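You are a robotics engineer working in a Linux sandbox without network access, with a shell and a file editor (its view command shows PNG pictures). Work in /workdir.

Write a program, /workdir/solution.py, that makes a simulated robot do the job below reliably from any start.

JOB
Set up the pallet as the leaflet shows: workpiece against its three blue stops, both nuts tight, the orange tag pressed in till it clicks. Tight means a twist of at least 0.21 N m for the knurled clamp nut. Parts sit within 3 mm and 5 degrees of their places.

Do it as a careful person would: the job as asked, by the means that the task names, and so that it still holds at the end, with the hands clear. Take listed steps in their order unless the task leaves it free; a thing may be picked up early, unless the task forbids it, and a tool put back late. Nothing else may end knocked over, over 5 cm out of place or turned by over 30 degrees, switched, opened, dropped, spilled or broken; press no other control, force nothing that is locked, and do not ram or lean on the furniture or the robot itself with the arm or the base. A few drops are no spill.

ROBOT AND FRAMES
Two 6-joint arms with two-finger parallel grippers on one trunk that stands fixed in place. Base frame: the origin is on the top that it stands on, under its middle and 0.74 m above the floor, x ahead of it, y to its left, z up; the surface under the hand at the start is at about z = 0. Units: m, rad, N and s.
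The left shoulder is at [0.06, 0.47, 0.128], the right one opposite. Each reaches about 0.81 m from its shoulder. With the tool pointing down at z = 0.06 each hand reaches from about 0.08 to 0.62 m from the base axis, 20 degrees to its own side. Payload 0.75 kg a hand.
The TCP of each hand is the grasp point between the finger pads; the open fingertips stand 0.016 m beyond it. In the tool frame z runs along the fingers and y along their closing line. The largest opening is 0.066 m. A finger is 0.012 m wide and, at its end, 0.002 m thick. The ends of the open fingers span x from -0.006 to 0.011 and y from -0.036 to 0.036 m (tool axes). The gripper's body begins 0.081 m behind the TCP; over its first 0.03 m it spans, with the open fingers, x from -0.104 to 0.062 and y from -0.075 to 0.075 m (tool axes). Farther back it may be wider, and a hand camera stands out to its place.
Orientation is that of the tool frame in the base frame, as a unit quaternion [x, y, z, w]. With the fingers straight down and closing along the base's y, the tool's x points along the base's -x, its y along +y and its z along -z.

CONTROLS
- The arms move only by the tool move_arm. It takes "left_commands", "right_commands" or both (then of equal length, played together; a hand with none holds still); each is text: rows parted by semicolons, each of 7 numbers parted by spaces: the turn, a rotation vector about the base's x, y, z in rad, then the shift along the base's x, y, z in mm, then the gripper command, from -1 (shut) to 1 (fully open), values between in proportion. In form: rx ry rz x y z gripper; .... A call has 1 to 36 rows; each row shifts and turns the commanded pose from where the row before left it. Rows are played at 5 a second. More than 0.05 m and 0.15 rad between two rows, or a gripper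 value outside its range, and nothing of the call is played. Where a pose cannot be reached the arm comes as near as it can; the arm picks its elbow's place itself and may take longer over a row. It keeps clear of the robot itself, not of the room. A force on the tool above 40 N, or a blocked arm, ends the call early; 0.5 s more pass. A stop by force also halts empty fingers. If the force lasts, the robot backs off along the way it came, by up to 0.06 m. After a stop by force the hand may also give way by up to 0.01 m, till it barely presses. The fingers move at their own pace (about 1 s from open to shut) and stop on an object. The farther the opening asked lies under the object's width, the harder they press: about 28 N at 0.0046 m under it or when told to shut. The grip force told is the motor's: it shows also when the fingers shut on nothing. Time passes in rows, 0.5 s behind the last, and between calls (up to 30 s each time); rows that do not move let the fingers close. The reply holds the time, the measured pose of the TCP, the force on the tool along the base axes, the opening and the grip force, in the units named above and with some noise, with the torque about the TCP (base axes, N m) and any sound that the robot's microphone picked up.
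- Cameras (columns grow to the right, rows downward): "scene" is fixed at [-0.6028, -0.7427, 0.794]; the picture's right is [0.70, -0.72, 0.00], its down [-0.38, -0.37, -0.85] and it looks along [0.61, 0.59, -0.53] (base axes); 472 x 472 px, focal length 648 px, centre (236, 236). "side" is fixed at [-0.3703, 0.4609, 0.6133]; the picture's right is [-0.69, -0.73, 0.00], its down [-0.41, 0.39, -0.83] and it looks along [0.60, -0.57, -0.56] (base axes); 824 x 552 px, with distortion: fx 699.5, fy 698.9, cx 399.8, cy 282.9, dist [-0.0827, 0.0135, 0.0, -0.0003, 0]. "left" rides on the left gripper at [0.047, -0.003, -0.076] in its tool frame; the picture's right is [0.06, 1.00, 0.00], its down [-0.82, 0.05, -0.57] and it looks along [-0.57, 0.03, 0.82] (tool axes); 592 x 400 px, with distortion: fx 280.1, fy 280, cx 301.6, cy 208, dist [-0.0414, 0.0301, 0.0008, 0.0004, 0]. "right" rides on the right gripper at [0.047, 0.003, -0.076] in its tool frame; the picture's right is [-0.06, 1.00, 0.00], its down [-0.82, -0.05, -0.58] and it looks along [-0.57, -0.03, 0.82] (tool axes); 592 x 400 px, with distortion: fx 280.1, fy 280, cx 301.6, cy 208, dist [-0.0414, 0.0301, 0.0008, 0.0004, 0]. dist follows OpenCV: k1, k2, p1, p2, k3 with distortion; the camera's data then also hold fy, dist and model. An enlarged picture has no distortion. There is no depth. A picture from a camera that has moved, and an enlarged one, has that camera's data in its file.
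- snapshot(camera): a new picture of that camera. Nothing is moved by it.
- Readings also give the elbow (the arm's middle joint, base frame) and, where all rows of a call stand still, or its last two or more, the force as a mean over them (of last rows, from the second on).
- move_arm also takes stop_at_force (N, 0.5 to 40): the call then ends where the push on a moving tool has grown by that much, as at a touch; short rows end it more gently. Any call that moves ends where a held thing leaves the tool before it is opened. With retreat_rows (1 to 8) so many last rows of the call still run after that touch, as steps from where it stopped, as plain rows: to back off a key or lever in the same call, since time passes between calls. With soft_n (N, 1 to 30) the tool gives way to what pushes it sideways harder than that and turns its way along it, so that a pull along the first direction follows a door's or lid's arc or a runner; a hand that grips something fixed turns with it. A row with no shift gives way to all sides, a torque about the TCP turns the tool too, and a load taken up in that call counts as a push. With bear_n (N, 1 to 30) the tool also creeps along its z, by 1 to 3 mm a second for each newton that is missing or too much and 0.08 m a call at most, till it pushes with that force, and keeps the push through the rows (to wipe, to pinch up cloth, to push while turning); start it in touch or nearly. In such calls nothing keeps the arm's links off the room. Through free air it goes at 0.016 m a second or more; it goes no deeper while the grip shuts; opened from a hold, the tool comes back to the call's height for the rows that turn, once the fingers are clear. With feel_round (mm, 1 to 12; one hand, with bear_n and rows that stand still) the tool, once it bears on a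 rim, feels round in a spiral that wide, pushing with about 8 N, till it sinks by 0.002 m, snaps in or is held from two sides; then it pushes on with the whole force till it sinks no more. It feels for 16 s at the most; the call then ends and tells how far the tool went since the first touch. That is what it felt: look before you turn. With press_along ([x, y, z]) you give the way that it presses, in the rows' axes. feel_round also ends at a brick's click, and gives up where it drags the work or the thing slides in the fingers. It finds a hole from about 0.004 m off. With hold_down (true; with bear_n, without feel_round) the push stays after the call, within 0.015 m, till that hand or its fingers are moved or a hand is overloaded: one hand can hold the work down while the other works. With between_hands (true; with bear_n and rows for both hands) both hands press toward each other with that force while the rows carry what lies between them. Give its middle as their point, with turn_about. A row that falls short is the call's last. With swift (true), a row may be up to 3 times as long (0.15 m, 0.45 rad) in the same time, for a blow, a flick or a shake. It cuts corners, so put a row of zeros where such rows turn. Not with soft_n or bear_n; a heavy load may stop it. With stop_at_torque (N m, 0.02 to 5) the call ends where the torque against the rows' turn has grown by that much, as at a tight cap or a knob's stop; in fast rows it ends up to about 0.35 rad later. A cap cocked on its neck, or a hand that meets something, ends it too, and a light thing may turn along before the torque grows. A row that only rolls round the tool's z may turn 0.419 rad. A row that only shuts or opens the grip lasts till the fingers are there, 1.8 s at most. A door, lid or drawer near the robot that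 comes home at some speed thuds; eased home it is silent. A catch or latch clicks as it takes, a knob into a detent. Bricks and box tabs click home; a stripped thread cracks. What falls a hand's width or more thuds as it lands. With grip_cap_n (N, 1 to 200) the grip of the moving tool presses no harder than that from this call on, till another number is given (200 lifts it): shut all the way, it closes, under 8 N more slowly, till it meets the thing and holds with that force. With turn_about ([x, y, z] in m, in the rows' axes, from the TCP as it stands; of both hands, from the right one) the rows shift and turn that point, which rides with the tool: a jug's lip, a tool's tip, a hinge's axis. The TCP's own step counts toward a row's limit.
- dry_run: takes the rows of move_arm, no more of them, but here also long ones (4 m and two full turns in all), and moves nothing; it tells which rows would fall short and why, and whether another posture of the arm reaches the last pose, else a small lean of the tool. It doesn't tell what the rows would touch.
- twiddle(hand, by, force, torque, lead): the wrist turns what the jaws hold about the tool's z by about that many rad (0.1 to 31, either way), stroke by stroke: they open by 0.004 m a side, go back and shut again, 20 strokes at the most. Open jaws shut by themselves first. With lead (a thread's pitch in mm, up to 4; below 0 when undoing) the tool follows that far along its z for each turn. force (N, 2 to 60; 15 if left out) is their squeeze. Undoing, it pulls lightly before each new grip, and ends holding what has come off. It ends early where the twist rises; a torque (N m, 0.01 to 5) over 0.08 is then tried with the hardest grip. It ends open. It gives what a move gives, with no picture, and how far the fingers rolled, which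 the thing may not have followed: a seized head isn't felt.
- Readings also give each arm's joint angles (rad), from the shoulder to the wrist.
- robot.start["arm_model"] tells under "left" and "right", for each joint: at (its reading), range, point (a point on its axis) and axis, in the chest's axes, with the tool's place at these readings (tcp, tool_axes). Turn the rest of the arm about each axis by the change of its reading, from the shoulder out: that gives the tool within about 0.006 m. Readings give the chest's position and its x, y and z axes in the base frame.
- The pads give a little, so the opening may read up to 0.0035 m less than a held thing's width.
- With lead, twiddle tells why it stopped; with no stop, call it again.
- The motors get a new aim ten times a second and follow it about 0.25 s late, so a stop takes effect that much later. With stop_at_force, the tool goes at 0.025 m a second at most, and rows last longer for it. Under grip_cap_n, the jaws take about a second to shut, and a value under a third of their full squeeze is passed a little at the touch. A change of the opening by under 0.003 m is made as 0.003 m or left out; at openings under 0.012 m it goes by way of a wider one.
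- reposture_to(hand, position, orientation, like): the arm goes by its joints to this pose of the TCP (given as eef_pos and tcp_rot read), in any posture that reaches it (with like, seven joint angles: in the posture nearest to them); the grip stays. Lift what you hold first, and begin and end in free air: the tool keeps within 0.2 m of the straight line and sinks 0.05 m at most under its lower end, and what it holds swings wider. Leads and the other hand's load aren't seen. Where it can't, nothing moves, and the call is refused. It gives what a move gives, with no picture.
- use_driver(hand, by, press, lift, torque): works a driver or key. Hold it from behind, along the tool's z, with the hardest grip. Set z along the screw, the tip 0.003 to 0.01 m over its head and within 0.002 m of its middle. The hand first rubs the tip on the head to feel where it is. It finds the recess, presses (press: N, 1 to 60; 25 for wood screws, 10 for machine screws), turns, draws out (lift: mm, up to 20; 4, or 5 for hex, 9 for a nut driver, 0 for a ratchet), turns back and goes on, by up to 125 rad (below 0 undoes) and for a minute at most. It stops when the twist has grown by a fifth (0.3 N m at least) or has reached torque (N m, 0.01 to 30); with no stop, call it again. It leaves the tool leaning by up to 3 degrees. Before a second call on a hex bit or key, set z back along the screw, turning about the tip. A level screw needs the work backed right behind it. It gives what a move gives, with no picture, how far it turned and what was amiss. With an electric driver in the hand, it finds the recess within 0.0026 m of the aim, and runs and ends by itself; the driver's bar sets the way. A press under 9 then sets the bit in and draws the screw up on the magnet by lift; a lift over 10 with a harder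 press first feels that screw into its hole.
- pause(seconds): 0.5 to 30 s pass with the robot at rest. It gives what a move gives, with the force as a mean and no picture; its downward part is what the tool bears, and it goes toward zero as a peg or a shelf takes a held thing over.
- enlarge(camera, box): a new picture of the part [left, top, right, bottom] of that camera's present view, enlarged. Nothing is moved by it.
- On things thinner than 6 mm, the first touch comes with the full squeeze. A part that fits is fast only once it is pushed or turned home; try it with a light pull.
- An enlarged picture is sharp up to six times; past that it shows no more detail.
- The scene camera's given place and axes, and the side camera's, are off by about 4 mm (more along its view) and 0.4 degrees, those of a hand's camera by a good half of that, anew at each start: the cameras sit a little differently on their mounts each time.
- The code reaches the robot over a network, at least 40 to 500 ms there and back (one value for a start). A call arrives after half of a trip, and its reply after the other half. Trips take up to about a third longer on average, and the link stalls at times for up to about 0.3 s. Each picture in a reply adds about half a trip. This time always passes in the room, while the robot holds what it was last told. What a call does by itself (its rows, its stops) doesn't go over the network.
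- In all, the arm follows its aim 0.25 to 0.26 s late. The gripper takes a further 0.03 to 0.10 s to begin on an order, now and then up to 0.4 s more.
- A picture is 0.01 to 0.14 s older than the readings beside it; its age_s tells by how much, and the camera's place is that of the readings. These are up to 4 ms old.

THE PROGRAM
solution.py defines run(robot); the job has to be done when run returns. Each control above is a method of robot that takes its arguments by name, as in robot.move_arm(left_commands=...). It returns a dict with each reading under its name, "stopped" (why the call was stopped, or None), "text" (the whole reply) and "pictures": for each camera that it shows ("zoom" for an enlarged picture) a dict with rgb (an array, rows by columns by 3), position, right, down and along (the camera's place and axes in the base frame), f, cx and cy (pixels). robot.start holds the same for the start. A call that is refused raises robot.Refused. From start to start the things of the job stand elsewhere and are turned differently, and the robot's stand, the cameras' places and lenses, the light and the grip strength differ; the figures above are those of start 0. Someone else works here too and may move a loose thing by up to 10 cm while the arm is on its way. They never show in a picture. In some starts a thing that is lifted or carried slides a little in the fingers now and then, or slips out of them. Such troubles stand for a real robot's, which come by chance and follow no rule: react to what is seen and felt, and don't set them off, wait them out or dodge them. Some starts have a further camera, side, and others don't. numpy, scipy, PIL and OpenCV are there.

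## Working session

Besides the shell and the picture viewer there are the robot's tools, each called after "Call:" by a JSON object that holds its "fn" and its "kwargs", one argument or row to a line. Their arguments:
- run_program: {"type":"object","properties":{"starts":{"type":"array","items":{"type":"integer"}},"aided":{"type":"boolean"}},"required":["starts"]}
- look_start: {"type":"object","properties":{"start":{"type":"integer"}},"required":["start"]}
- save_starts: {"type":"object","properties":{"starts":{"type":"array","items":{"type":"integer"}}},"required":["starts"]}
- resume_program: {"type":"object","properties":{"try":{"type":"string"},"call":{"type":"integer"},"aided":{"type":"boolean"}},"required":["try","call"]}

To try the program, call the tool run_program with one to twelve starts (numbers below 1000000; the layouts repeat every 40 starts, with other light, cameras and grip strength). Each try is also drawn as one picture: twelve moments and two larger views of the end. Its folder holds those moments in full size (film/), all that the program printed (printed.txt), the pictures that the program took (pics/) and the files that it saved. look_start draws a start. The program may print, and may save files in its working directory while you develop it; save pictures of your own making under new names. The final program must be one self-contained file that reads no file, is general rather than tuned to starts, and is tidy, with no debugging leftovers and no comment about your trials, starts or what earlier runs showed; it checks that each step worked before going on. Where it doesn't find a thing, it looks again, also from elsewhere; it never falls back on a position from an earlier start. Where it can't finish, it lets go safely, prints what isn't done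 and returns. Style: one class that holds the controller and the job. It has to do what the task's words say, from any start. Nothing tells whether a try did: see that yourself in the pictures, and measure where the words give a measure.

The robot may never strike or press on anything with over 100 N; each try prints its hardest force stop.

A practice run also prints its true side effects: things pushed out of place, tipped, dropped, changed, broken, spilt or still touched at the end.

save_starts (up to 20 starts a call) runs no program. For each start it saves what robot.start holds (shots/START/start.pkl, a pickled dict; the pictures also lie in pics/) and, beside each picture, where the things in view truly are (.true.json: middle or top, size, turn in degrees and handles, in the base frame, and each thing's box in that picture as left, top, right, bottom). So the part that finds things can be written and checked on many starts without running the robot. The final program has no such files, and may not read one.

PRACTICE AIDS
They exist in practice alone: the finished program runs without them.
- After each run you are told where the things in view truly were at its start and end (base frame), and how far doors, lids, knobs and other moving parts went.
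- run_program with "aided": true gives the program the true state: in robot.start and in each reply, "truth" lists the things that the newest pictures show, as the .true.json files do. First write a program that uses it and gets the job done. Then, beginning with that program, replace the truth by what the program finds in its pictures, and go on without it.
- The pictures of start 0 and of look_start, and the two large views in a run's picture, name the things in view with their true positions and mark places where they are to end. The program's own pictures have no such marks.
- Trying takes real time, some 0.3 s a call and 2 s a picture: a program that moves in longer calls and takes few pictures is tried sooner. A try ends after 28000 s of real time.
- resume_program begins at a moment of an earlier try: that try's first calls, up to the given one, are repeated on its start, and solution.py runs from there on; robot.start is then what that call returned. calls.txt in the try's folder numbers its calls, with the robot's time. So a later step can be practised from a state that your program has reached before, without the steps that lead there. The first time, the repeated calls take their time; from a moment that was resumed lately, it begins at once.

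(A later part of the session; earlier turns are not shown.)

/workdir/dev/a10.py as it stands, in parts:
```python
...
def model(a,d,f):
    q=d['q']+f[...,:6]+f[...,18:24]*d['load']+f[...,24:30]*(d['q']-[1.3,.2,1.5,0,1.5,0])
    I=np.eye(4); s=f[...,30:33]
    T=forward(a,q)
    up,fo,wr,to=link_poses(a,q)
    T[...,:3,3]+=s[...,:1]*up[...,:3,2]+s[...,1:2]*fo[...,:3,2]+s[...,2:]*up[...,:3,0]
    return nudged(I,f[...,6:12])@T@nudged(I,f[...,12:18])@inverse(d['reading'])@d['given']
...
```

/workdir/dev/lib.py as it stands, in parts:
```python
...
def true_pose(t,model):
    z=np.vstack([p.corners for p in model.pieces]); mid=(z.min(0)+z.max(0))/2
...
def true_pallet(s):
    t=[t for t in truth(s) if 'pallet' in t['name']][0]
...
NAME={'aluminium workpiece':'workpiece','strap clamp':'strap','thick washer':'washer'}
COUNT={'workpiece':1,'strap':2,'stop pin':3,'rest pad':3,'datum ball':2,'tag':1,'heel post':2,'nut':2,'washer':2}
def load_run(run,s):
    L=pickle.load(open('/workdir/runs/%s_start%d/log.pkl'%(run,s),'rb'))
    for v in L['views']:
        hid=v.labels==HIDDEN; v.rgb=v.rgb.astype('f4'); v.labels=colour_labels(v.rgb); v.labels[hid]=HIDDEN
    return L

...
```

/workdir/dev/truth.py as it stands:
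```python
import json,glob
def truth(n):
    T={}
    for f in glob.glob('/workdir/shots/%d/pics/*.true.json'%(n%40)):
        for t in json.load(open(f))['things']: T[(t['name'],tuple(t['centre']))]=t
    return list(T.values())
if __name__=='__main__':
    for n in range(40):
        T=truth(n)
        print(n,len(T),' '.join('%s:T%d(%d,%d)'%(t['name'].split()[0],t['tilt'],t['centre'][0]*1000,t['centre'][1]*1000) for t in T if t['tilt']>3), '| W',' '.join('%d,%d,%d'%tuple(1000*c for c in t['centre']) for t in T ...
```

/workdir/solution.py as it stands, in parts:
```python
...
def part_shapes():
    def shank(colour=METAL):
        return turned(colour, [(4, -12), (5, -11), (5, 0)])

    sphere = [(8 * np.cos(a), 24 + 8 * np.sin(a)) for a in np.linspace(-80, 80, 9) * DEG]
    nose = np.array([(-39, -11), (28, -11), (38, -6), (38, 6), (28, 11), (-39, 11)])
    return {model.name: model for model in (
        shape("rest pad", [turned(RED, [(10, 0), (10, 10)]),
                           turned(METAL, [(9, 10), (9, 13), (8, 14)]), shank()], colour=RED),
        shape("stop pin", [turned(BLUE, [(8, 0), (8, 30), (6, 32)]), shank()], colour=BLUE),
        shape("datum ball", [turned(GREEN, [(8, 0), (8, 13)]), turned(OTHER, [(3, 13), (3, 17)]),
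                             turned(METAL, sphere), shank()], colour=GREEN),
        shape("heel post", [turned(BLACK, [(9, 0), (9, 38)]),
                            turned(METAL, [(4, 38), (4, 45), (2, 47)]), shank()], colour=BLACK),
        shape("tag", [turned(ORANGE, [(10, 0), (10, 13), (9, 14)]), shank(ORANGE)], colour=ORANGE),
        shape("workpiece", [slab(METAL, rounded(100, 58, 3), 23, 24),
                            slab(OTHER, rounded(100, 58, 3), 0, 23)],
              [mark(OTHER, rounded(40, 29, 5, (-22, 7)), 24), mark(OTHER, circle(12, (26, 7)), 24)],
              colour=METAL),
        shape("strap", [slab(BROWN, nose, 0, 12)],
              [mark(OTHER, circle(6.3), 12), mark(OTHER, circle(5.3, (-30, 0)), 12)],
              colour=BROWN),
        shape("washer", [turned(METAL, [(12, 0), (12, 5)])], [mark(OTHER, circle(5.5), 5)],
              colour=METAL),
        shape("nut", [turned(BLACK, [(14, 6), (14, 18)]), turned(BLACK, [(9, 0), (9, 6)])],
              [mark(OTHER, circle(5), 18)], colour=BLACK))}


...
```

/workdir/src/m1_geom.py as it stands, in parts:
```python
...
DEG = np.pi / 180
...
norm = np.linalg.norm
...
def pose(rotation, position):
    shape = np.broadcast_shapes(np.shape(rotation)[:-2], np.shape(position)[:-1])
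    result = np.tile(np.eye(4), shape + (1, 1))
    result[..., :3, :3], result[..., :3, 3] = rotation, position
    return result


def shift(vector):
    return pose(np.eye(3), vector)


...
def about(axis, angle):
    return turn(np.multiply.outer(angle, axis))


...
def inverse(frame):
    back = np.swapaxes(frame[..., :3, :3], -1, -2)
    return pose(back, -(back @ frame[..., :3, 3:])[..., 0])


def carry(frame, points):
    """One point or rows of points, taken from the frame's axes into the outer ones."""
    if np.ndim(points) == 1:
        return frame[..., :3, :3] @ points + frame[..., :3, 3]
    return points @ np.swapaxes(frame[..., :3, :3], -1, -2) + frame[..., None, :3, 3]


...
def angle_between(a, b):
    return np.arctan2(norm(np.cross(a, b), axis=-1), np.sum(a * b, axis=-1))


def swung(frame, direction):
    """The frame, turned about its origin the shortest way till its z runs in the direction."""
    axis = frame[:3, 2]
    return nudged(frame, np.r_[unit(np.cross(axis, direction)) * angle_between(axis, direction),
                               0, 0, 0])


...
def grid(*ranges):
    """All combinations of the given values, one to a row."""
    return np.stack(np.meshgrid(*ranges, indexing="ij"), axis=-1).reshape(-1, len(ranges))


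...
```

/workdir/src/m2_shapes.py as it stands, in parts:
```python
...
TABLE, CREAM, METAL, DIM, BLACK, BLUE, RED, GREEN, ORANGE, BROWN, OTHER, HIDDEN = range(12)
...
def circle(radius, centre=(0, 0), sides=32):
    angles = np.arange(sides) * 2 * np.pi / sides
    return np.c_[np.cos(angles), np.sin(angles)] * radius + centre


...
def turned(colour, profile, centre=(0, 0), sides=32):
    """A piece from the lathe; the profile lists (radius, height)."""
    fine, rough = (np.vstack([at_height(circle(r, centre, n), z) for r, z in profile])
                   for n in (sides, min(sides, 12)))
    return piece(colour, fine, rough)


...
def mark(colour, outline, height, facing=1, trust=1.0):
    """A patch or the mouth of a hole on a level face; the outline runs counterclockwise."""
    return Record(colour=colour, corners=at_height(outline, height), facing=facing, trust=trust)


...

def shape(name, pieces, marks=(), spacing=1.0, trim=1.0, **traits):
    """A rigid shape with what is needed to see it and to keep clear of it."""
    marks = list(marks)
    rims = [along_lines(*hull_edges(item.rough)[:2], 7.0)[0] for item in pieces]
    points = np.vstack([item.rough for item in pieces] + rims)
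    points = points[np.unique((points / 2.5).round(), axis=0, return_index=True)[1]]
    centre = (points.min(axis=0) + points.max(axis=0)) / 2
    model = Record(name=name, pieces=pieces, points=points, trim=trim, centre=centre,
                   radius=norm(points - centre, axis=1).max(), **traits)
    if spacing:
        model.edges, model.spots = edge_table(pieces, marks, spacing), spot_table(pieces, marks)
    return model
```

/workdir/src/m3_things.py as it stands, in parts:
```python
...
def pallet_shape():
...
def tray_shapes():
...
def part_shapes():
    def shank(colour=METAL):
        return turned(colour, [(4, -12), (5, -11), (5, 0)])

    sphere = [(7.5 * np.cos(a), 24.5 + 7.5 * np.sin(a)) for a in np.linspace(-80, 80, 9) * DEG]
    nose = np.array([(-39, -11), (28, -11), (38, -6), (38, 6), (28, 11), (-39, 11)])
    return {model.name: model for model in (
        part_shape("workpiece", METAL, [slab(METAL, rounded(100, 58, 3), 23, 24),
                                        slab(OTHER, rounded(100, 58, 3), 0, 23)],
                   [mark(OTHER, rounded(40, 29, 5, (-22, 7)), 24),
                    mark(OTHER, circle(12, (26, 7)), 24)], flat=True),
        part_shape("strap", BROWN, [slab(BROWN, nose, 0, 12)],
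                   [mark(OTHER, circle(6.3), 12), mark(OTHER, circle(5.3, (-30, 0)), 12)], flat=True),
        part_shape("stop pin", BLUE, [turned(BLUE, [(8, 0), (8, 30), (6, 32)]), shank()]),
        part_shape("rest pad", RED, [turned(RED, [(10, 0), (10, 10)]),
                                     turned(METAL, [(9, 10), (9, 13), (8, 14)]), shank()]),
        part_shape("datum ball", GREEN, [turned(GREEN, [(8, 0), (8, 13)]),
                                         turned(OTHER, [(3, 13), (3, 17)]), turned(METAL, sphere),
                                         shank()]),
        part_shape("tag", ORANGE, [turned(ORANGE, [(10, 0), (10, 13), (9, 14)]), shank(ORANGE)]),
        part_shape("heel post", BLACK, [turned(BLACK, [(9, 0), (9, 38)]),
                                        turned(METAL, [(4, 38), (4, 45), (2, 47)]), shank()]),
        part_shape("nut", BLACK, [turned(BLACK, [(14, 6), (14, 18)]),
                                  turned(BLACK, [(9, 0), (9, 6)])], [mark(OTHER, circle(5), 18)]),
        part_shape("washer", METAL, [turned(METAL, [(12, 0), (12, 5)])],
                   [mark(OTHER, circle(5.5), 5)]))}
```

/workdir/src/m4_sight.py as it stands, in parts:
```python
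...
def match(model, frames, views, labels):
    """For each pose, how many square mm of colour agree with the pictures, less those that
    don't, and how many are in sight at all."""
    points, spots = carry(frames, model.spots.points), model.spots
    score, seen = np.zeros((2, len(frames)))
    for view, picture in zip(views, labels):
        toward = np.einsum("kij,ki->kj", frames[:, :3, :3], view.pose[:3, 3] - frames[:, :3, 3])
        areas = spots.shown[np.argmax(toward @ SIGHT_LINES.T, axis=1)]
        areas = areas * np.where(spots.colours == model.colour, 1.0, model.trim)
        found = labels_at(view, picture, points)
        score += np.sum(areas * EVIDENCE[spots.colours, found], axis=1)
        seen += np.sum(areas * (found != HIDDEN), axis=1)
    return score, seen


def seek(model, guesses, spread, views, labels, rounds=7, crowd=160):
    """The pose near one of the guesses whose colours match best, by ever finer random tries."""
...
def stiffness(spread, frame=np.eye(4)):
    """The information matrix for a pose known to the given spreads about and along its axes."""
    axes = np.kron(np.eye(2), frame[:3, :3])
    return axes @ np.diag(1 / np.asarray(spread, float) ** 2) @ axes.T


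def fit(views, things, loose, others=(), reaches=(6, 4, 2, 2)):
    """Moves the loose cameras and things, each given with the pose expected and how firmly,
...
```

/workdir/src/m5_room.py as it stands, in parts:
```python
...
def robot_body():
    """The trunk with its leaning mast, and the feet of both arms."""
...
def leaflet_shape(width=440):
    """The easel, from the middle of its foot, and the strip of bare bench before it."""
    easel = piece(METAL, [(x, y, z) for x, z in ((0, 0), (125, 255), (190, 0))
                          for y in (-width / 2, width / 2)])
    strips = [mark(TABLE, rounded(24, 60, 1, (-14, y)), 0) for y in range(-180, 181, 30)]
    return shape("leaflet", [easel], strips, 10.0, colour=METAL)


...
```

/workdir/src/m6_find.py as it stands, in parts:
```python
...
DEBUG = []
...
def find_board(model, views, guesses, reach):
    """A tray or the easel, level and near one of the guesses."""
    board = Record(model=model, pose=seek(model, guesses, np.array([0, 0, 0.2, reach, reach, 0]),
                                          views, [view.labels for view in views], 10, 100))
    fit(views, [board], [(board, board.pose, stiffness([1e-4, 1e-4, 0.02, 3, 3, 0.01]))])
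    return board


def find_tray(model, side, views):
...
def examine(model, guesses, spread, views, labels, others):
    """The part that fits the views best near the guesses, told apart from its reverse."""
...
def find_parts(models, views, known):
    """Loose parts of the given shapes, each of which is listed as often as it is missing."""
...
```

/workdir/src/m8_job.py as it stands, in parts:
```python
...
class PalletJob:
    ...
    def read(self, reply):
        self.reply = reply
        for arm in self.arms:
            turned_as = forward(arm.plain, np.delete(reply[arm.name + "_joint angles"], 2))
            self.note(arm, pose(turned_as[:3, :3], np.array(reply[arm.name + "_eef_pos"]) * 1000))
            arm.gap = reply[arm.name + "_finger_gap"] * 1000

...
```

```bash
cd /workdir; cat src/m5_room.py src/m6_find.py
```

```text
# ---------------------------------------------------------------- keeping clear

FINGERTIP = np.array([3.5, 0.0, 16.0])
FULL_GAP = 66
SIDE_WALL, BACK_WALL = 530.0, 540.0
LINK_RADII = np.array([35, 30, 68] + [40] * 7)
JOINT_LIMITS = np.array([[0.0, -1.0, 0.5, -2.4, 0.35, -2.9], [2.9, 1.15, 2.75, 2.4, 2.1, 2.9]])


@lru_cache(maxsize=None)
def hand_shape(gap):
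    """The gripper in its tool frame; the first four pieces are the fingers."""
    fingers = []
    for side in (-1, 1):
        blade = [(x, side * (gap / 2 + y), FINGERTIP[2] - s) for s in (0, 60)
                 for x in (-1.6 - 0.43 * s, 8.7 + 0.17 * s) for y in (0.093 * s, 1.7 + 0.44 * s)]
        fingers += [piece(OTHER, blade),
                    box(OTHER, (-32, 27), side * (gap / 2 + np.array([5, 28])), (-75, -42))]
    return shape("hand", fingers + [
        box(OTHER, (-35, 35), (-76, 76), (-102, -75)), box(OTHER, (35, 62), (-16, 16), (-100, -70)),
        box(OTHER, (-108, -35), (-22, 22), (-140, -86)),
        box(OTHER, (-38, 38), (-38, 38), (-200, -102))], spacing=0)


def robot_body():
    """The trunk with its leaning mast, and the feet of both arms."""
    mast = np.vstack([at_height(circle(26, centre, 8), z)
                      for centre, z in (((0, 0), 80), ((-170, 0), 600))])
    feet = [turned(OTHER, [(95, 0), (95, 45), (60, 160)], (60, y)) for y in (-470, 470)]
    return [Record(pose=np.eye(4), model=shape("robot", pieces, spacing=0)) for pieces in (
        [turned(OTHER, [(52, 0), (52, 45), (40, 95)]), piece(OTHER, mast)], feet[:1], feet[1:])]


def leaflet_shape(width=440):
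    """The easel, from the middle of its foot, and the strip of bare bench before it."""
    easel = piece(METAL, [(x, y, z) for x, z in ((0, 0), (125, 255), (190, 0))
                          for y in (-width / 2, width / 2)])
    strips = [mark(TABLE, rounded(24, 60, 1, (-14, y)), 0) for y in range(-180, 181, 30)]
    return shape("leaflet", [easel], strips, 10.0, colour=METAL)


def distance_to(pieces, points):
    """A lower bound on how far the points are from the pieces; below zero inside."""
    return np.min([(points @ item.planes[:, :3].T + item.planes[:, 3]).max(axis=-1)
                   for item in pieces], axis=0)


def clearance(model, frames, things, enough=20.0):
    """For each pose of the shape, its least distance from the things, up to what is enough."""
    frames = np.reshape(frames, (-1, 4, 4))
    least, backs = np.full(len(frames), enough), inverse(frames)
    for thing in things:
        index = np.nonzero((least > 0) & (distance_to(model.pieces, carry(backs, carry(
            thing.pose, thing.model.centre))) < thing.model.radius + least))[0]
        if not len(index):
            continue
        inward = backs[index] @ thing.pose
        outward = inverse(inward)
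        for solid, other, there, back in ((model, thing.model, outward, inward),
                                          (thing.model, model, inward, outward)):
            for item in solid.pieces:
                centres = carry(there, item.centre)
                near = distance_to(other.pieces, centres) < item.radius + least[index]
                near &= least[index] > 0
                if near.any():
                    middle = centres[near].mean(axis=0)
                    reach = item.radius + enough + norm(centres[near] - middle, axis=1).max()
                    close = other.points[norm(other.points - middle, axis=1) < reach]
                    if len(close):
                        gaps = distance_to([item], carry(back[near], close)).min(axis=1)
                        least[index[near]] = np.minimum(least[index[near]], gaps)
    return least


def lowest(model, frames):
    corners = np.vstack([item.rough for item in model.pieces])
    return carry(frames, corners)[..., 2].min(axis=-1)


def link_points(links, joints):
    """Points along the middle of the upper arm and the forearm."""
    upper, fore, _, _ = link_poses(links, joints)
    return np.concatenate([carry(upper, np.array([(0, 0, 150), (20, 0, 300), (60, 0, 300)])),
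                           carry(fore, np.outer(np.arange(60, 301, 40), Z))], axis=-2)


def leeway(links, joints, tall):
    """How far the arm is from its limits, the walls and the tall things, roughly in radians."""
    points = link_points(links, joints)
    gaps = [SIDE_WALL - LINK_RADII - points[..., 1], BACK_WALL - LINK_RADII - points[..., 0],
            points[..., 2] - 110]
    gaps += [distance_to(thing.model.pieces, carry(inverse(thing.pose), points)) - 50
             for thing in tall]
    return np.minimum(np.minimum(joints - JOINT_LIMITS[0], JOINT_LIMITS[1] - joints).min(axis=-1),
                      np.min(gaps, axis=(0, -1)) / 150)


# ---------------------------------------------------------------- finding things

BENCH = np.array([[-120, -450], [450, 450]])
DEBUG = []


def heart(thing):
    return carry(thing.pose, thing.model.heart)


def colour_cloud(colour, views, labels, heights, things=()):
    """Points in free space that some view shows in this colour."""
    dice, points = np.random.default_rng(0), []
    for view, picture in zip(views, labels):
        pixels = np.argwhere(picture == colour)[:, ::-1]
        pixels = pixels[dice.permutation(len(pixels))[:2500]]
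        rays = np.c_[(pixels - view.centre) / view.focal, np.ones(len(pixels))] @ view.pose[:3, :3].T
        depth = (dice.uniform(*heights, len(rays)) - view.pose[2, 3]) / np.minimum(rays[:, 2], -1e-3)
        points.append((view.pose[:3, 3] + rays * depth[:, None])[depth < 450])
    points = np.vstack(points)
    points = points[np.all((points[:, :2] > BENCH[0]) & (points[:, :2] < BENCH[1]), axis=1)]
    for thing in things:
        points = points[distance_to(thing.model.pieces, carry(inverse(thing.pose), points)) > 3]
    return points


def votes_for(colour, points, views, labels):
    return sum(EVIDENCE[colour, labels_at(view, picture, points)]
               for view, picture in zip(views, labels))


def views_on(point, views, things, count=7):
    """The numbers of the views that show the point largest."""
    sizes = [view.focal / norm(point - view.pose[:3, 3])
             * (labels_at(view, view.labels, point) != HIDDEN) for view in views]
    return [k for k in np.argsort(sizes)[::-1]
            if sizes[k] > 0.55 and not hidden(views[k].pose[:3, 3], point[None], things)[0]][:count]


def find_board(model, views, guesses, reach):
    """A tray or the easel, level and near one of the guesses."""
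    board = Record(model=model, pose=seek(model, guesses, np.array([0, 0, 0.2, reach, reach, 0]),
                                          views, [view.labels for view in views], 10, 100))
    fit(views, [board], [(board, board.pose, stiffness([1e-4, 1e-4, 0.02, 3, 3, 0.01]))])
    return board


def find_tray(model, side, views):
    labels = [view.labels for view in views]
    points = colour_cloud(CREAM, views, labels, [model.height] * 2)
    points = points[(points[:, 1] * side > 60) & (points[:, 0] < 350)]
    points = points[votes_for(CREAM, points, views, labels) >= 2]
    if len(points) < 100:
        return None
    middle = np.percentile(points, [10, 90], axis=0).mean(axis=0)
    return find_board(model, views, shift(middle) @ about(Z, np.arange(0, 180, 20) * DEG), 15)


def unexplained(view, things):
    """The view's labels, with the bare metal and paper of the things shown as mere background
    and all else of them as hidden."""
    labels = view.labels.copy()
    for thing in things:
        pieces = thing.model.pieces
        if thing.model.name in ("pallet", "leaflet"):
            labels[covered(view, thing.pose, pieces[:1], 0.006) & (view.labels == METAL)] = TABLE
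            pieces = pieces[1:]
        if not thing.model.name.endswith("tray"):
            labels[covered(view, thing.pose, pieces, 0.006)] = HIDDEN
    return labels


def settled(frame):
    """A pose that is nearly upright or upside down, made exactly so, and how far to trust it."""
    if abs(frame[2, 2]) > np.cos(14 * DEG):
        return swung(frame, Z * np.sign(frame[2, 2])), [2e-3, 2e-3, 0.1, 2, 2, 2]
    return frame, [0.1, 0.1, 0.1, 2, 2, 2]


def examine(model, guesses, spread, views, labels, others):
    """The part that fits the views best near the guesses, told apart from its reverse."""
    first, found = seek(model, guesses, np.array(spread), views, labels), []
    for guess in (first, first @ model.reverse):
        frame, doubt = settled(seek(model, guess, np.array(spread) / 3, views, labels, 4, 100))
        part = Record(model=model, pose=frame)
        fit(views, [part], [(part, frame, stiffness(doubt))], others, (5, 3, 2))
        (part.score,), (seen,) = match(model, part.pose[None], views, labels)
        part.agreement = part.score / (seen + 40)
        found.append(part)
    return max(found, key=lambda part: part.support + part.agreement)


def find_parts(models, views, known):
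    """Loose parts of the given shapes, each of which is listed as often as it is missing."""
    labels, parts = [unexplained(view, known) for view in views], []
    for colour in (BROWN, BLUE, RED, GREEN, ORANGE, BLACK, METAL):
        missing = [model for model in models if model.colour == colour]
        points = colour_cloud(colour, views, labels, (2, 50), known) if missing else []
        for _ in range(len(missing) + 6):
            if not missing or not len(points):
                break
            votes = votes_for(colour, points, views, labels)
            near = norm(points - points[votes.argmax()], axis=1) < 14
            if votes.max() < 1.5:
                break
            place, points = points[near & (votes > 0.7 * votes.max())].mean(axis=0), points[~near]
            index, found = views_on(place, views, known), []
            for model in {model.name: model for model in missing if len(index) > 1}.values():
                part = examine(model, shift(place) @ model.rests, [0.2] * 3 + [model.radius / 5] * 3,
                               [views[k] for k in index], [labels[k] for k in index], known + parts)
                DEBUG.append(part)
                part.ok = False
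                if part.agreement > 0.2 and part.support > 0.5 and min(
                        lowest(model, part.pose), clearance(model, part.pose, [
                            thing for thing in known + parts if thing.model.name != "pin tray"])) > -5:
                    found.append(part)
            if found:
                parts.append(max(found, key=lambda part: part.score * part.support))
                parts[-1].ok = True
                del missing[[model.name for model in missing].index(parts[-1].model.name)]
                for view, picture in zip(views, labels):
                    picture[covered(view, parts[-1].pose, parts[-1].model.pieces, 0.006)] = HIDDEN
    return parts
```

```bash
cd /workdir; cat src/m8_job.py; cat dev/lib.py dev/spy.py dev/t_sur2.py dev/mk.sh
```

```text
# ---------------------------------------------------------------- the controller and the job

SAG = np.array([0, -11, -7, 0, 0, 0]) / 1000  # how far ahead each joint must be told to go
SLACK = np.array([4.5, 8, 7, 1.5, 1.5, 2]) / 1000  # and how much more in the way that it turns
PARKED = np.array([0.4, 0.03, 1.25, 0, 1.85, 0])
ZONES = {"left": ((10, 320), (50, 300)), "right": ((10, 320), (-360, -140))}
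MIDDLE = ((80, 250), (-130, 50))


class PalletJob:
    """Drives both arms and sets up the pallet."""

    def __init__(self, robot):
        self.robot, self.dice = robot, np.random.default_rng(0)
        self.arms = [Record(name=name, plain=linkage(mirror), links=linkage(mirror), held=None,
                            grip=FULL_GAP, way=np.zeros(6), sightings=[], tints=[],
                            home=forward(linkage(mirror), PARKED))
                     for name, mirror in (("left", -1), ("right", 1))]
        self.read(robot.start)
        for arm in self.arms:
            arm.lens = inverse(arm.reading) @ camera_of(robot.start["pictures"][arm.name])
            arm.command = tool_pose(arm.reading[:3, 3] + 8 * Z, 0)
        self.body = robot_body()
        self.leaflet = Record(model=leaflet_shape(600), pose=along(X, 310))
        self.pallet, self.pallet_model, self.trays, self.parts = None, pallet_shape(), [], []

    # ------------------------------------------------------------ moving

    def read(self, reply):
        self.reply = reply
        for arm in self.arms:
            turned_as = forward(arm.plain, np.delete(reply[arm.name + "_joint angles"], 2))
            self.note(arm, pose(turned_as[:3, :3], np.array(reply[arm.name + "_eef_pos"]) * 1000))
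            arm.gap = reply[arm.name + "_finger_gap"] * 1000

    @staticmethod
    def note(arm, reading):
        arm.reading, arm.joints = reading, joints_for(arm.plain, reading)
        arm.tool = forward(arm.links, arm.joints)

    def other(self, arm):
        return self.arms[arm is self.arms[0]]

    def tall_things(self):
        return self.body + [self.leaflet]

    def obstacles(self, arm, but=()):
        """All that this arm's hand could touch."""
        other = self.other(arm)
        things = self.tall_things() + self.trays + self.parts + [self.pallet] * bool(self.pallet)
        things.append(Record(model=hand_shape(round(other.gap)), pose=other.tool))
        return [thing for thing in things if all(thing is not own for own in (arm.held, *but))]

    def free_room(self, arm, tools, gap, but=(), enough=20.0):
        """For each tool pose, how far the hand stays from all things; below 0 if out of reach."""
        hand = hand_shape(round(gap))
        room = np.minimum(lowest(hand, tools), enough)
        room[leeway(arm.links, joints_for(arm.links, tools), self.tall_things()) < 0] = -1
        fair = room > 0
        room[fair] = np.minimum(room[fair],
                                clearance(hand, tools[fair], self.obstacles(arm, but), enough))
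        return room

    def send(self, arm, commands, **options):
        """Plays one row for each commanded pose."""
        rows = []
        for command in commands:
            step = step_between(arm.command, command)
            step /= max(1, norm(step[:3]) / 0.149, norm(step[3:]) / 49)
            arm.command = nudged(arm.command, step)
            rows.append(" ".join(f"{value:.6f}" for value in (*step, arm.grip / 33 - 1)))
        for first in range(0, len(rows), 36):
            self.read(self.robot.move_arm(**{arm.name + "_commands": ";".join(
                rows[first:first + 36])}, **options))
            if self.reply["stopped"]:
                arm.command = arm.reading
                raise RuntimeError(f"the {arm.name} arm stopped: {self.reply['stopped']}")

    def play(self, arm, path, pace=1.0, trust=1.0):
        """Takes the arm along a path of joint angles, allowing for its sag and friction. In free
        air, where it ends tells how far off its command is."""
        steps = step_between(forward(arm.plain, path[:-1]), forward(arm.plain, path[1:]))
        marks = np.r_[0, np.cumsum(np.maximum(norm(steps[:, :3], axis=1) / 0.13,
                                              norm(steps[:, 3:], axis=1) / 42))] / pace
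        shares = [1.0] if marks[-1] < 0.25 else [0.5] + [1] * int(marks[-1]) + [0.5, 0.15]
        commands, turned_at = [], arm.joints
        for mark_now in np.cumsum(shares) / np.sum(shares) * marks[-1]:
            joints = np.array([np.interp(mark_now, marks, column) for column in path.T])
            moved = abs(joints - turned_at) > 0.001
            arm.way = np.where(moved, np.sign(joints - turned_at), arm.way)
            turned_at = np.where(moved, joints, turned_at)
            commands.append(forward(arm.plain, joints + SAG + arm.way * SLACK))
        # A last small spin makes the controller take up even the finest step.
        self.send(arm, commands[:-1] + [commands[-1] @ about(Z, 0.025), commands[-1]])
        error = step_between(arm.command, forward(arm.plain, arm.joints + SAG + arm.way * SLACK))
        if trust and (norm(error[:3]) > 0.2 or norm(error[3:]) > 30):
            raise RuntimeError(f"the {arm.name} arm fell short")
        arm.command = nudged(arm.command, error * trust)

    def glide(self, arm, goal, pace=0.5, trust=0.8):
        """A short straight move."""
        self.play(arm, joints_for(arm.links, straight(arm.tool, goal, 6)), pace, trust)

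    def route(self, arm, goal):
        """A path of joint angles to the goal that keeps clear of all things, or None."""
        hand, things = hand_shape(round(max(arm.gap, arm.grip))), self.obstacles(arm)
        for attempt, height in enumerate([0, 110, 150, 200] + [0, 110, 150] * 12):
            first, last = (raised(end, max(height - end[2, 3], 0)) for end in (arm.tool, goal))
            start, end = joints_for(arm.links, np.array([first, last]))
            detour = self.dice.normal((0, 0, -0.25, 0, 0.1, 0), 0.15) * (attempt > 3)
            shares = np.linspace(0, 1, 30)[:, None]
            path = np.vstack([joints_for(arm.links, straight(arm.tool, first, 5)),
                              start + (end - start) * shares + detour * np.sin(np.pi * shares),
                              joints_for(arm.links, straight(last, goal, 5))])
            ease, tools = leeway(arm.links, path, self.tall_things()), forward(arm.links, path)
            if ease.min() > min(ease[0], ease[-1], 0) - 0.01:
                floor = 0 if self.parts else 90
                room = np.minimum(clearance(hand, tools, things), lowest(hand, tools) - floor)
                if arm.held:
                    room = np.minimum(room, clearance(arm.held.model, tools @ arm.hold, things))
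                ends = [norm(tools[:, :3, 3] - tools[k, :3, 3], axis=1) / 5 + room[k] for k in (0, -1)]
                if np.all(room > np.minimum(np.minimum(*ends), 18 - attempt / 5) - 3):
                    return path
        return None

    def travel(self, arm, goal):
        path = self.route(arm, goal)
        if path is None:
            raise RuntimeError(f"no clear way for the {arm.name} arm")
        self.play(arm, path)

    def park(self, arm):
        if norm(step_between(arm.tool, arm.home) * np.repeat([100, 1], 3)) > 30:
            self.travel(arm, arm.home)

    # ------------------------------------------------------------ looking

    def look(self, arm, points=None):
        """A view from the hand's camera, enlarged round the points if any are given."""
        if points is None:
            picture = self.robot.snapshot(camera=arm.name)["pictures"][arm.name]
            bench = table_colour(picture["rgb"])
            arm.tints += [] if bench is None else [bench / bench[1]]
        else:
            pixels, _ = project(self.outlook(arm, arm.tool), points)
            size = np.array([592, 400])
            half = size / 2 * np.clip(max(np.ptp(pixels, axis=0) / size) * 1.3, 0.3, 1)
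            middle = np.clip((pixels.min(axis=0) + pixels.max(axis=0)) / 2, half, size - half)
            picture = self.robot.enlarge(camera=arm.name, box=[
                int(edge) for edge in np.r_[middle - half, middle + half]])["pictures"]["zoom"]
        view = view_of(picture, np.median(arm.tints or [TABLE_TINT / 100], 0) / TABLE_TINT * 100)
        self.note(arm, view.pose @ inverse(arm.lens))
        view.arm, view.joints, view.pose = arm, arm.joints, self.outlook(arm, arm.tool).pose
        view.labels[covered(view, arm.tool, hand_shape(round(arm.gap)).pieces[:4], 0.012)] = HIDDEN
        return view

    def outlook(self, arm, tool):
        """What the hand's camera would have before it with the tool at this pose."""
        picture = self.robot.start["pictures"][arm.name]
        return Record(pose=tool @ arm.links.mount @ arm.lens, focal=picture["f"],
                      centre=np.array([picture["cx"], picture["cy"]]))

    def viewpoints(self, arm, targets, count, distance=240):
        """Tool poses from which the targets are seen well and from many sides, in a short round."""
        yaw, slant, far = self.dice.uniform((-np.pi, 15 * DEG, 0.85), (np.pi, 45 * DEG, 1.2),
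                                            (700, 3)).T
        sight = np.c_[np.sin(slant) * np.cos(yaw), np.sin(slant) * np.sin(yaw), -np.cos(slant)]
        eyes = targets[self.dice.integers(len(targets), size=700)] - sight * far[:, None] * distance
        tools = tool_pose(eyes, yaw, 18 * DEG - slant) @ shift(-arm.lens[:3, 3])
        tools = tools[lowest(hand_shape(FULL_GAP), tools) > (70 if self.parts else 115)]
        tools = tools[leeway(arm.links, joints_for(arm.links, tools), self.tall_things()) > 0.1]
        tools = tools[self.free_room(arm, tools, FULL_GAP, enough=35.0) > 30]
        cameras = self.outlook(arm, tools).pose
        local = carry(inverse(cameras), targets)
        across, down = np.moveaxis(local[..., :2] / np.maximum(local[..., 2:], 1), -1, 0)
        worth = ((abs(across) < 0.95) & (down > -0.66) & (down < np.where(abs(across) < 0.2, 0.2, -0.26))
                 ) * np.minimum(1, distance * 1.1 / norm(local, axis=-1)) ** 2
        rays, wanted, chosen = unit(targets - cameras[:, None, :3, 3]), worth.copy(), []
        for _ in range(min(count, len(tools))):
            best = np.argmax(wanted.sum(axis=1))
            alike = np.exp(-(angle_between(rays, rays[best]) / 0.6) ** 2)
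            wanted *= 1 - worth[best] * (0.4 + 0.6 * alike)
            wanted[best] = 0
            chosen.append(tools[best])
        return sorted(chosen, key=lambda tool: -np.copysign(1, arm.joints[5])
                      * joints_for(arm.links, tool)[5])

    def tour(self, arm, targets, count, distance=240):
        """Views of the targets from many sides."""
        self.park(self.other(arm))
        views, arm.grip = [], FULL_GAP
        for tool in self.viewpoints(arm, targets, count, distance):
            path = self.route(arm, tool)
            if path is not None:
                self.play(arm, path)
                views.append(self.look(arm))
        return views

    def sight_pallet(self, view):
        """Notes where the camera truly was, if the view shows the pallet."""
        found = pallet_in(view, self.pallet_model)
        if found:
            self.pallet = self.pallet or Record(model=found.model,
                                                pose=levelled(found.pose, PALLET_TOP))
            true = Record(**{**vars(view), "pose": self.pallet.pose @ inverse(found.pose) @ view.pose})
            firmness = fit([true], [self.pallet], [(true, true.pose, stiffness([0.05] * 3 + [20] * 3))],
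                           reaches=(2,))
            doubt = 3 * np.linalg.inv(firmness) + np.diag(np.repeat([0.0005, 0.3], 3) ** 2)
            view.arm.sightings.append((view.joints, true.pose,
                                       np.linalg.cholesky(np.linalg.inv(doubt)).T))

    def recalibrate(self, views, loose=False):
        move = calibrate(self.arms, loose)
        self.pallet.pose = move @ self.pallet.pose
        for arm in self.arms:
            arm.sightings = [(joints, move @ camera, weights)
                             for joints, camera, weights in arm.sightings]
            self.note(arm, arm.reading)
        for view in views:
            view.pose = self.outlook(view.arm, forward(view.arm.links, view.joints)).pose


def patch(spans, height=20):
    """Points spread over a rectangle."""
    return at_height(grid(*[np.linspace(*span, 8) for span in spans]), height)
import glob,pickle,json,sys,time
for _f in sorted(glob.glob('/workdir/src/m*.py')): exec(compile(open(_f).read(),_f,'exec'))
np.set_printoptions(precision=2,suppress=True,linewidth=200)
sys.path.insert(0,'/workdir/dev')
from truth import truth
def load_pic(path):
    c=json.load(open(path+'.json')); c['rgb']=cv2.imread(path+'.png')[...,::-1].copy(); return c
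def true_pose(t,model):
    z=np.vstack([p.corners for p in model.pieces]); mid=(z.min(0)+z.max(0))/2
    return shift(np.array(t['centre'])*1000)@about(Z,t['yaw']*DEG)@about(X,t['tilt']*DEG)@shift(-mid)
def overlay(view,things,others=(),scale=1,box=None,gain=1.3):
    im=np.clip(view.rgb*gain,0,255).astype('u1'); x0,y0,x1,y1=box or (0,0,im.shape[1],im.shape[0])
    im=cv2.resize(im[y0:y1,x0:x1],None,fx=scale,fy=scale,interpolation=cv2.INTER_CUBIC)
    for t in things:
        l=outline(view,t,list(things)+list(others))
        for p in ((l.pixels-[x0,y0]+.5)*scale-.5).round().astype(int):
            if 0<=p[0]<im.shape[1] and 0<=p[1]<im.shape[0]: im[p[1],p[0]]=(255,0,255)
    return im
def save(im,name='/tmp/a.png'): cv2.imwrite(name,np.ascontiguousarray(im[...,::-1]))
def tile(ims,n):
    h=max(i.shape[0] for i in ims); w=max(i.shape[1] for i in ims); W=np.zeros((h*-(-len(ims)//n),w*n,3),'u1')
    for k,i in enumerate(ims): W[k//n*h:k//n*h+i.shape[0],k%n*w:k%n*w+i.shape[1]]=i
    return W
PAL=np.array([(40,110,80),(220,200,150),(200,200,220),(100,100,110),(0,0,0),(0,60,255),(255,0,0),(0,255,0),(255,128,0),(150,100,0),(255,0,255),(70,0,70)],'u1')
ARMS={n:linkage(m) for n,m in(('left',-1),('right',1))}
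def true_pallet(s):
    t=[t for t in truth(s) if 'pallet' in t['name']][0]
    return shift([t['centre'][0]*1000,t['centre'][1]*1000,24])@about(Z,t['yaw']*DEG)
def old_views(s,run='011'):
    L=[d for k,d in pickle.load(open('/workdir/runs/%s_start%d/log.pkl'%(run,s),'rb')) if k=='pic']; out=[]
    for h in ARMS:
        D=[d for d in L if d['h']==h]
        if not D: continue
        cast=np.median([table_colour(d['pic']['rgb'])/table_colour(d['pic']['rgb'])[1] for d in D if not d['box']],0)/TABLE_TINT*100
        for d in D:
            v=view_of(d['pic'],cast); v.d=d; v.given=v.pose; v.labels[covered(v,d['reading'],hand_shape(66).pieces[:4],.015)]=HIDDEN; out.append(v)
    return out
NAME={'aluminium workpiece':'workpiece','strap clamp':'strap','thick washer':'washer'}
COUNT={'workpiece':1,'strap':2,'stop pin':3,'rest pad':3,'datum ball':2,'tag':1,'heel post':2,'nut':2,'washer':2}
def load_run(run,s):
    L=pickle.load(open('/workdir/runs/%s_start%d/log.pkl'%(run,s),'rb'))
    for v in L['views']:
        hid=v.labels==HIDDEN; v.rgb=v.rgb.astype('f4'); v.labels=colour_labels(v.rgb); v.labels[hid]=HIDDEN
    return L

def cal_views(s):
    D=[d for d in pickle.load(open('/workdir/dev/cal.pkl','rb')) if d['s']==s]; arms={}
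    for h in ARMS:
        g=[d for d in D if d['h']==h]; lens=inverse(g[0]['reading'])@g[0]['given']
        arms[h]=Record(links=ARMS[h],lens=lens,sightings=[(joints_for(ARMS[h],d['given']@inverse(lens)),d['cam'],np.linalg.cholesky(np.linalg.inv(3*np.linalg.inv(d['I'])+np.diag([.0005**2]*3+[.3**2]*3))).T) for d in g])
    calibrate(list(arms.values()),False); V=old_views(s)
    for v in V:
        a=arms[v.d['h']]; v.pose=forward(a.links,joints_for(ARMS[v.d['h']],v.given@inverse(a.lens)))@a.links.mount@a.lens
    return V
def crop(v,part,others=(),size=260,mm=60,draw=True):
    c,d=project(v,carry(part.pose,part.model.centre)); k=size/(mm*v.focal/d)
    M=np.array([[k,0,size/2-k*c[0]],[0,k,size/2-k*c[1]]]); im=np.clip(cv2.warpAffine(v.rgb,M,(size,size),flags=cv2.INTER_CUBIC)*1.4,0,255).astype('u1')
    if draw:
        for p in (outline(v,part,[part]+list(others)).pixels*k+M[:,2]).round().astype(int):
            if 0<=p[0]<size and 0<=p[1]<size: im[p[1],p[0]]=(255,0,255)
    return im


import pickle, time
class Spy:
    """Development only: logs every call and reply."""
    def __init__(s, robot):
        s.robot, s.log, s.start, s.Refused = robot, [], robot.start, robot.Refused
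    def __getattr__(s, name):
        def call(**kw):
            r = getattr(s.robot, name)(**kw)
            s.log.append((name, kw, r))
            return r
        return call
def slim(v):
    return Record(**{k:(x.name if k=='arm' else np.clip(x,0,255).round().astype('u1') if k=='rgb' else x) for k,x in vars(v).items()})
def run(robot):
    spy=Spy(robot); job=PalletJob(spy); views=[]
    try:
        for arm in job.arms:
            V=job.tour(arm,patch(MIDDLE),5)+job.tour(arm,patch(ZONES[arm.name]),7)
            for v in V: job.sight_pallet(v)
            views+=V
        job.recalibrate(views,True); job.park(job.arms[1])
        print([len(a.sightings) for a in job.arms],len(views),job.pallet.pose[:3,3].round(1),job.reply['clock'])
    finally:
        pickle.dump(dict(views=[slim(v) for v in views],pallet=job.pallet and job.pallet.pose,arms=job.arms,calls=[(n,k,{a:b for a,b in r.items() if a!='pictures'}) for n,k,r in spy.log]),open('log.pkl','wb'))
#!/bin/bash
# usage: mk.sh extra.py ...   -> solution.py
cd /workdir; cat src/m*.py "$@" > solution.py; python3 -c "import ast;ast.parse(open('solution.py').read())"
```

```bash
cd /workdir; cat dev/d1.py dev/truth.py dev/fake.py; ls runs | tail -20
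```

```text
exec(open('/workdir/dev/lib.py').read())
S=part_shapes(); P=pallet_shape(); TR=tray_shapes(); LF=leaflet_shape(); out={}
run=sys.argv[1]
for s in map(int,sys.argv[2:]):
    L=load_run(run,s); V=L['views']; pal=Record(model=P,pose=L['pallet']); t0=time.time()
    trays=[find_tray(m,k,V) for m,k in zip(TR,(1,-1))]; leaf=find_board(LF,V,shift(grid([320,360],[-40,0,40],[0])),20); t1=time.time()
    DEBUG.clear(); parts=find_parts([m for n,m in S.items() for _ in range(COUNT[n])],V,[pal,leaf]+trays+robot_body()); t2=time.time()
    W=true_pallet(s)@inverse(pal.pose)
    print('==',s,'t %.1f %.1f'%(t1-t0,t2-t1),[((W@t.pose)[:2,3].round().tolist(),round(np.arctan2(t.pose[1,0],t.pose[0,0])/DEG),round(float(t.support),2)) for t in trays+[leaf]])
    T=[t for t in truth(s) if 'pallet' not in t['name']]; last=None
    for p in sorted(DEBUG,key=lambda p:p.model.name):
        F=W@p.pose; c=carry(F,p.model.centre); tilt=angle_between(F[:3,2],Z)/DEG
        m=[t for t in T if NAME.get(t['name'],t['name'])==p.model.name and norm(np.array(t['centre'])*1000-c)<20]
        if p.model.name!=last: print('  '+p.model.name[:5],end=': '); last=p.model.name
        if not p.ok and p.agreement<.15: continue
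        if m:
            G=true_pose(m[0],p.model)@about(Z,np.pi/2*(p.model.name=='strap')); k=0 if p.model.flat else 2
            d='e%.1f/%d'%(norm(np.array(m[0]['centre'])*1000-c),angle_between(G[:3,k],F[:3,k])/DEG)
        else: d='(%d,%d,%d)T%d'%(*c,tilt)
        print('%s%s a%.2f s%.2f'%('' if p.ok else 'x',d,p.agreement,p.support),end=' | ')
    print(); out[s]=(pal,leaf,trays,parts)
    pickle.dump([(t.model.name,t.pose) for t in [pal,leaf]+trays+parts],open('/tmp/found_%d.pkl'%s,'wb'))
import json,glob
def truth(n):
    T={}
    for f in glob.glob('/workdir/shots/%d/pics/*.true.json'%(n%40)):
        for t in json.load(open(f))['things']: T[(t['name'],tuple(t['centre']))]=t
    return list(T.values())
if __name__=='__main__':
    for n in range(40):
        T=truth(n)
        print(n,len(T),' '.join('%s:T%d(%d,%d)'%(t['name'].split()[0],t['tilt'],t['centre'][0]*1000,t['centre'][1]*1000) for t in T if t['tilt']>3), '| W',' '.join('%d,%d,%d'%tuple(1000*c for c in t['centre']) for t in T if 'washer' in t['name']))
# a stand-in robot for catching plain coding errors: follows commands exactly, returns the start pictures
import pickle,sys,time
src=open('/workdir/solution.py').read(); exec(compile(src,'solution.py','exec'))
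class Fake:
    Refused=ValueError
    def __init__(s,n):
        s.start=pickle.load(open('/workdir/shots/%d/start.pkl'%n,'rb')); s.r=dict(s.start); s.cmd={}; s.lens={}; s.rows=0
        for h,m in(('left',-1),('right',1)):
            s.cmd[h]=tool_pose(np.array(s.r[h+'_eef_pos'])*1000+8*Z,0); s.lens[h]=inverse(forward(linkage(m),np.delete(s.r[h+'_joint angles'],2)))@camera_of(s.r['pictures'][h])
    def move_arm(s,**k):
        for h,m in(('left',-1),('right',1)):
            if h+'_commands' in k:
                for row in k[h+'_commands'].split(';'):
                    v=np.array(row.split(),float); s.cmd[h]=nudged(s.cmd[h],v[:6]); s.rows+=1
                q=joints_for(linkage(m),s.cmd[h])-SAG; s.r[h+'_joint angles']=np.insert(q,2,0); s.r[h+'_eef_pos']=forward(linkage(m),q)[:3,3]/1000; s.r[h+'_finger_gap']=(v[6]+1)*.033
        return dict(s.r)
    def snapshot(s,camera):
        p=dict(s.start['pictures'][camera]); T=forward(linkage(-1 if camera=='left' else 1),np.delete(s.r[camera+'_joint angles'],2))@s.lens[camera]
        p.update(position=T[:3,3]/1000,right=T[:3,0],down=T[:3,1],along=T[:3,2]); return {'pictures':{camera:p,'zoom':p}}
    def enlarge(s,camera,box): return s.snapshot(camera)
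import os; os.chdir('/tmp')
for n in map(int,sys.argv[1:]):
    f=Fake(n); t=time.time()
    try: run(f)
    except AttributeError as e: print(e)
    print(n,'rows',f.rows,'cpu',round(time.time()-t,1))
009_start3
009_start5
009_start7
009_start8
010_start1
010_start7
011_start23
011_start39
011_start5
011_start8
012_start5
013_start9
014_start18
014_start2
014_start23
014_start29
014_start3
014_start39
014_start5
014_start8
```

View /workdir/start0/pics/000_side.png

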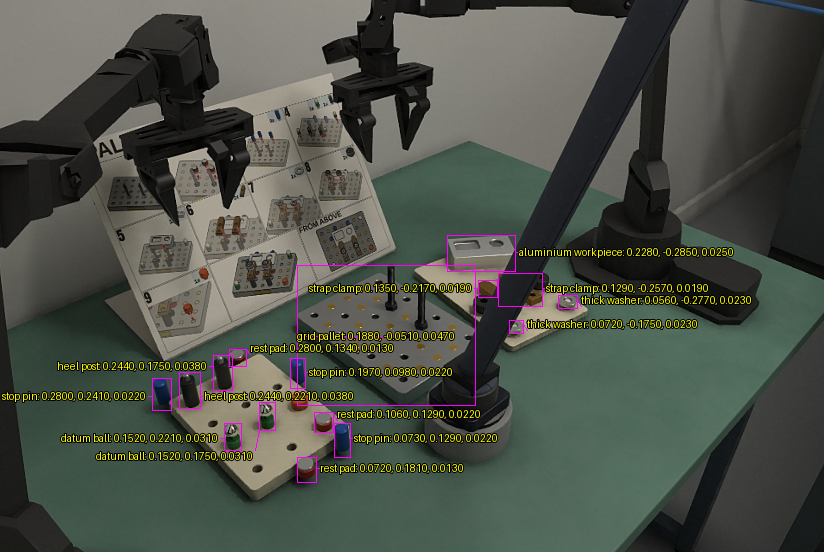

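```bash
cd /workdir; python3 - <<'E'
import re
p='src/m3_things.py'; s=open(p).read()
s=s.replace('''    sphere = [(7.5 * np.cos(a), 24.5 + 7.5 * np.sin(a))''','''    sphere = [(8 * np.cos(a), 24 + 8 * np.sin(a))''')
s=s.replace('turned(OTHER, [(3, 13), (3, 17)]), turned(METAL, sphere),','turned(OTHER, [(3, 13), (3, 17)]), turned(OTHER, sphere),')
s=s.replace('''[turned(BLACK, [(14, 6), (14, 18)]),
                                  turned(BLACK, [(9, 0), (9, 6)])], [mark(OTHER, circle(5), 18)]),''','''[turned(BLACK, [(14.5, 4), (14.5, 16)]),
                                  turned(BLACK, [(9, 0), (9, 4)])], [mark(OTHER, circle(5.3), 16)]),''')
open(p,'w').write(s)
p='src/m2_shapes.py'; s=open(p).read()
s=s.replace('spacing=1.0, trim=1.0, **traits','spacing=1.0, **traits').replace('points=points, trim=trim, centre=centre','points=points, centre=centre')
open(p,'w').write(s)
p='src/m4_sight.py'; s=open(p).read()
s=s.replace('1.0, model.trim)','1.0, 0.4)')
open(p,'w').write(s)
p='src/m6_find.py'; s=open(p).read()
a=s.index('def settled'); b=s.index('def find_parts')
s=s[:a]+'''def examine(model, guesses, spread, views, labels, others):
    """The part that fits the views best near the guesses: upright, upside down or aslant."""
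    spread = np.array(spread)
    first, found = seek(model, guesses, spread, views, labels), []
    upright = swung(first @ shift(model.heart), Z) @ shift(-model.heart)
    cases = [(upright, 0, 0.1), (upright @ model.reverse, 0, 0.1 if model.flat else 0.0)]
    if abs(first[2, 2]) < np.cos(10 * DEG):
        cases += [(first, 1, 0.0), (first @ model.reverse, 1, 0.0)]
    for guess, aslant, bonus in cases:
        free = np.array([aslant, aslant, 1, 1, 1, 1])
        part = Record(model=model, pose=seek(model, guess, spread * free / 3, views, labels, 4, 100))
        fit(views, [part], [(part, part.pose, stiffness(free * np.repeat([0.1, 2], 3) + 1e-3))],
            others, (5, 3, 2))
        (part.score,), (seen,) = match(model, part.pose[None], views, labels)
        part.agreement = part.score / (seen + 40)
        part.merit = part.support + part.agreement + bonus
        found.append(part)
    return max(found, key=lambda part: part.merit)


'''+s[b:]
open(p,'w').write(s)
E
cat > dev/d1.py <<'E'
exec(open('/workdir/dev/lib.py').read())
S=part_shapes(); P=pallet_shape(); TR=tray_shapes(); LF=leaflet_shape(); out={}
run=sys.argv[1]
for s in map(int,sys.argv[2:]):
    L=load_run(run,s); V=L['views']; pal=Record(model=P,pose=L['pallet']); t0=time.time()
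    trays=[find_tray(m,k,V) for m,k in zip(TR,(1,-1))]; leaf=find_board(LF,V,shift(grid([320,360],[-40,0,40],[0])),20); t1=time.time()
    DEBUG.clear(); parts=find_parts([m for n,m in S.items() for _ in range(COUNT[n])],V,[pal,leaf]+trays+robot_body()); t2=time.time()
    W=true_pallet(s)@inverse(pal.pose)
    miss=[n for n in COUNT for _ in range(COUNT[n]-sum(p.model.name==n for p in parts))]
    print('==',s,'t %.1f %.1f'%(t1-t0,t2-t1),'missing',miss,end=' ')
    T=[t for t in truth(s) if 'pallet' not in t['name']]
    for p in sorted(DEBUG,key=lambda p:p.model.name):
        F=W@p.pose; c=carry(F,p.model.centre); tilt=angle_between(F[:3,2],Z)/DEG
        m=[t for t in T if NAME.get(t['name'],t['name'])==p.model.name and norm(np.array(t['centre'])*1000-c)<20]
        if not p.ok and p.model.name not in miss: continue
        if m:
            G=true_pose(m[0],p.model)@about(Z,np.pi/2*(p.model.name=='strap')); k=0 if p.model.flat else 2
            e,a=norm(np.array(m[0]['centre'])*1000-c),angle_between(G[:3,k],F[:3,k])/DEG
            if p.ok and e<3 and a<8: continue
            d='e%.1f/%d T%d'%(e,a,m[0]['tilt'])
        else: d='(%d,%d,%d)T%d'%(*c,tilt)
        print('%s%s %s a%.2f s%.2f'%('' if p.ok else 'x',p.model.name[:5],d,p.agreement,p.support),end=' | ')
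    print()
    pickle.dump([(t.model.name,t.pose) for t in [pal,leaf]+trays+parts],open('/tmp/found_%d.pkl'%s,'wb'))
E
export OMP_NUM_THREADS=1; python3 dev/d1.py 014 2 3 5 8 > /tmp/o1 & python3 dev/d1.py 014 18 23 29 > /tmp/o2; wait; cat /tmp/o1 /tmp/o2
```

```text
== 2 t 3.0 7.1 missing ['datum ball', 'datum ball'] xdatum e1.8/0 T0 a0.16 s0.71 | xdatum e1.1/0 T0 a0.11 s0.79 | heel  e2.2/177 T90 a0.40 s0.72 | nut (167,-201,21)T0 a0.51 s0.87 | nut (154,-308,21)T0 a0.57 s0.81 | stop  e1.2/179 T90 a0.89 s0.82 | tag (152,129,20)T0 a0.67 s0.87 | 
== 3 t 3.1 7.1 missing [] nut (151,-191,21)T0 a0.54 s0.78 | nut (145,-319,21)T0 a0.60 s0.77 | stop  e0.3/39 T47 a0.85 s0.70 | tag (151,128,20)T0 a0.66 s0.88 | 
== 5 t 3.1 9.1 missing ['strap'] datum e1.5/176 T90 a0.57 s0.56 | nut (105,-188,21)T0 a0.32 s0.86 | nut (81,-315,22)T0 a0.46 s0.83 | rest  e1.2/177 T90 a0.62 s0.71 | xstrap (164,-136,18)T0 a-0.76 s0.13 | xstrap (219,-44,45)T60 a-0.73 s0.09 | xstrap (185,16,26)T0 a-0.80 s0.09 | xstrap (172,63,8)T0 a-0.82 s0.19 | xstrap (201,-99,58)T0 a-0.87 s0.05 | xstrap (171,-93,23)T0 a-0.82 s0.07 | xstrap (115,-75,22)T0 a-0.70 s0.13 | tag (151,128,19)T0 a0.68 s0.79 | 
== 8 t 3.2 6.6 missing [] nut (171,-204,21)T0 a0.43 s0.82 | nut (159,-311,21)T0 a0.55 s0.82 | tag (156,97,10)T0 a0.72 s0.79 | 
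== 18 t 3.1 9.7 missing ['nut'] xnut (195,-169,13)T102 a0.52 s0.47 | xnut (195,-170,14)T106 a0.51 s0.41 | xnut (195,-170,14)T153 a0.45 s0.34 | xnut (242,220,33)T93 a0.38 s0.32 | nut (165,-311,21)T0 a0.54 s0.81 | xnut (244,172,35)T88 a0.31 s0.29 | xnut (195,-168,15)T157 a0.40 s0.39 | xnut (195,-169,13)T100 a0.50 s0.47 | xnut (-57,-410,27)T0 a0.77 s0.20 | rest  e1.5/25 T67 a0.34 s0.50 | tag (151,128,20)T0 a0.63 s0.92 | 
== 23 t 3.2 6.4 missing [] nut (107,-173,9)T0 a0.44 s0.81 | nut (103,-318,21)T0 a0.51 s0.80 | tag (150,128,20)T0 a0.67 s0.84 | 
== 29 t 3.5 6.9 missing ['datum ball', 'datum ball'] xdatum e1.1/0 T0 a0.06 s0.71 | xdatum e0.8/0 T0 a0.20 s0.77 | nut (162,-230,21)T0 a0.50 s0.88 | nut (190,-312,21)T0 a0.45 s0.78 | tag (177,134,20)T0 a0.62 s0.92 | 
```

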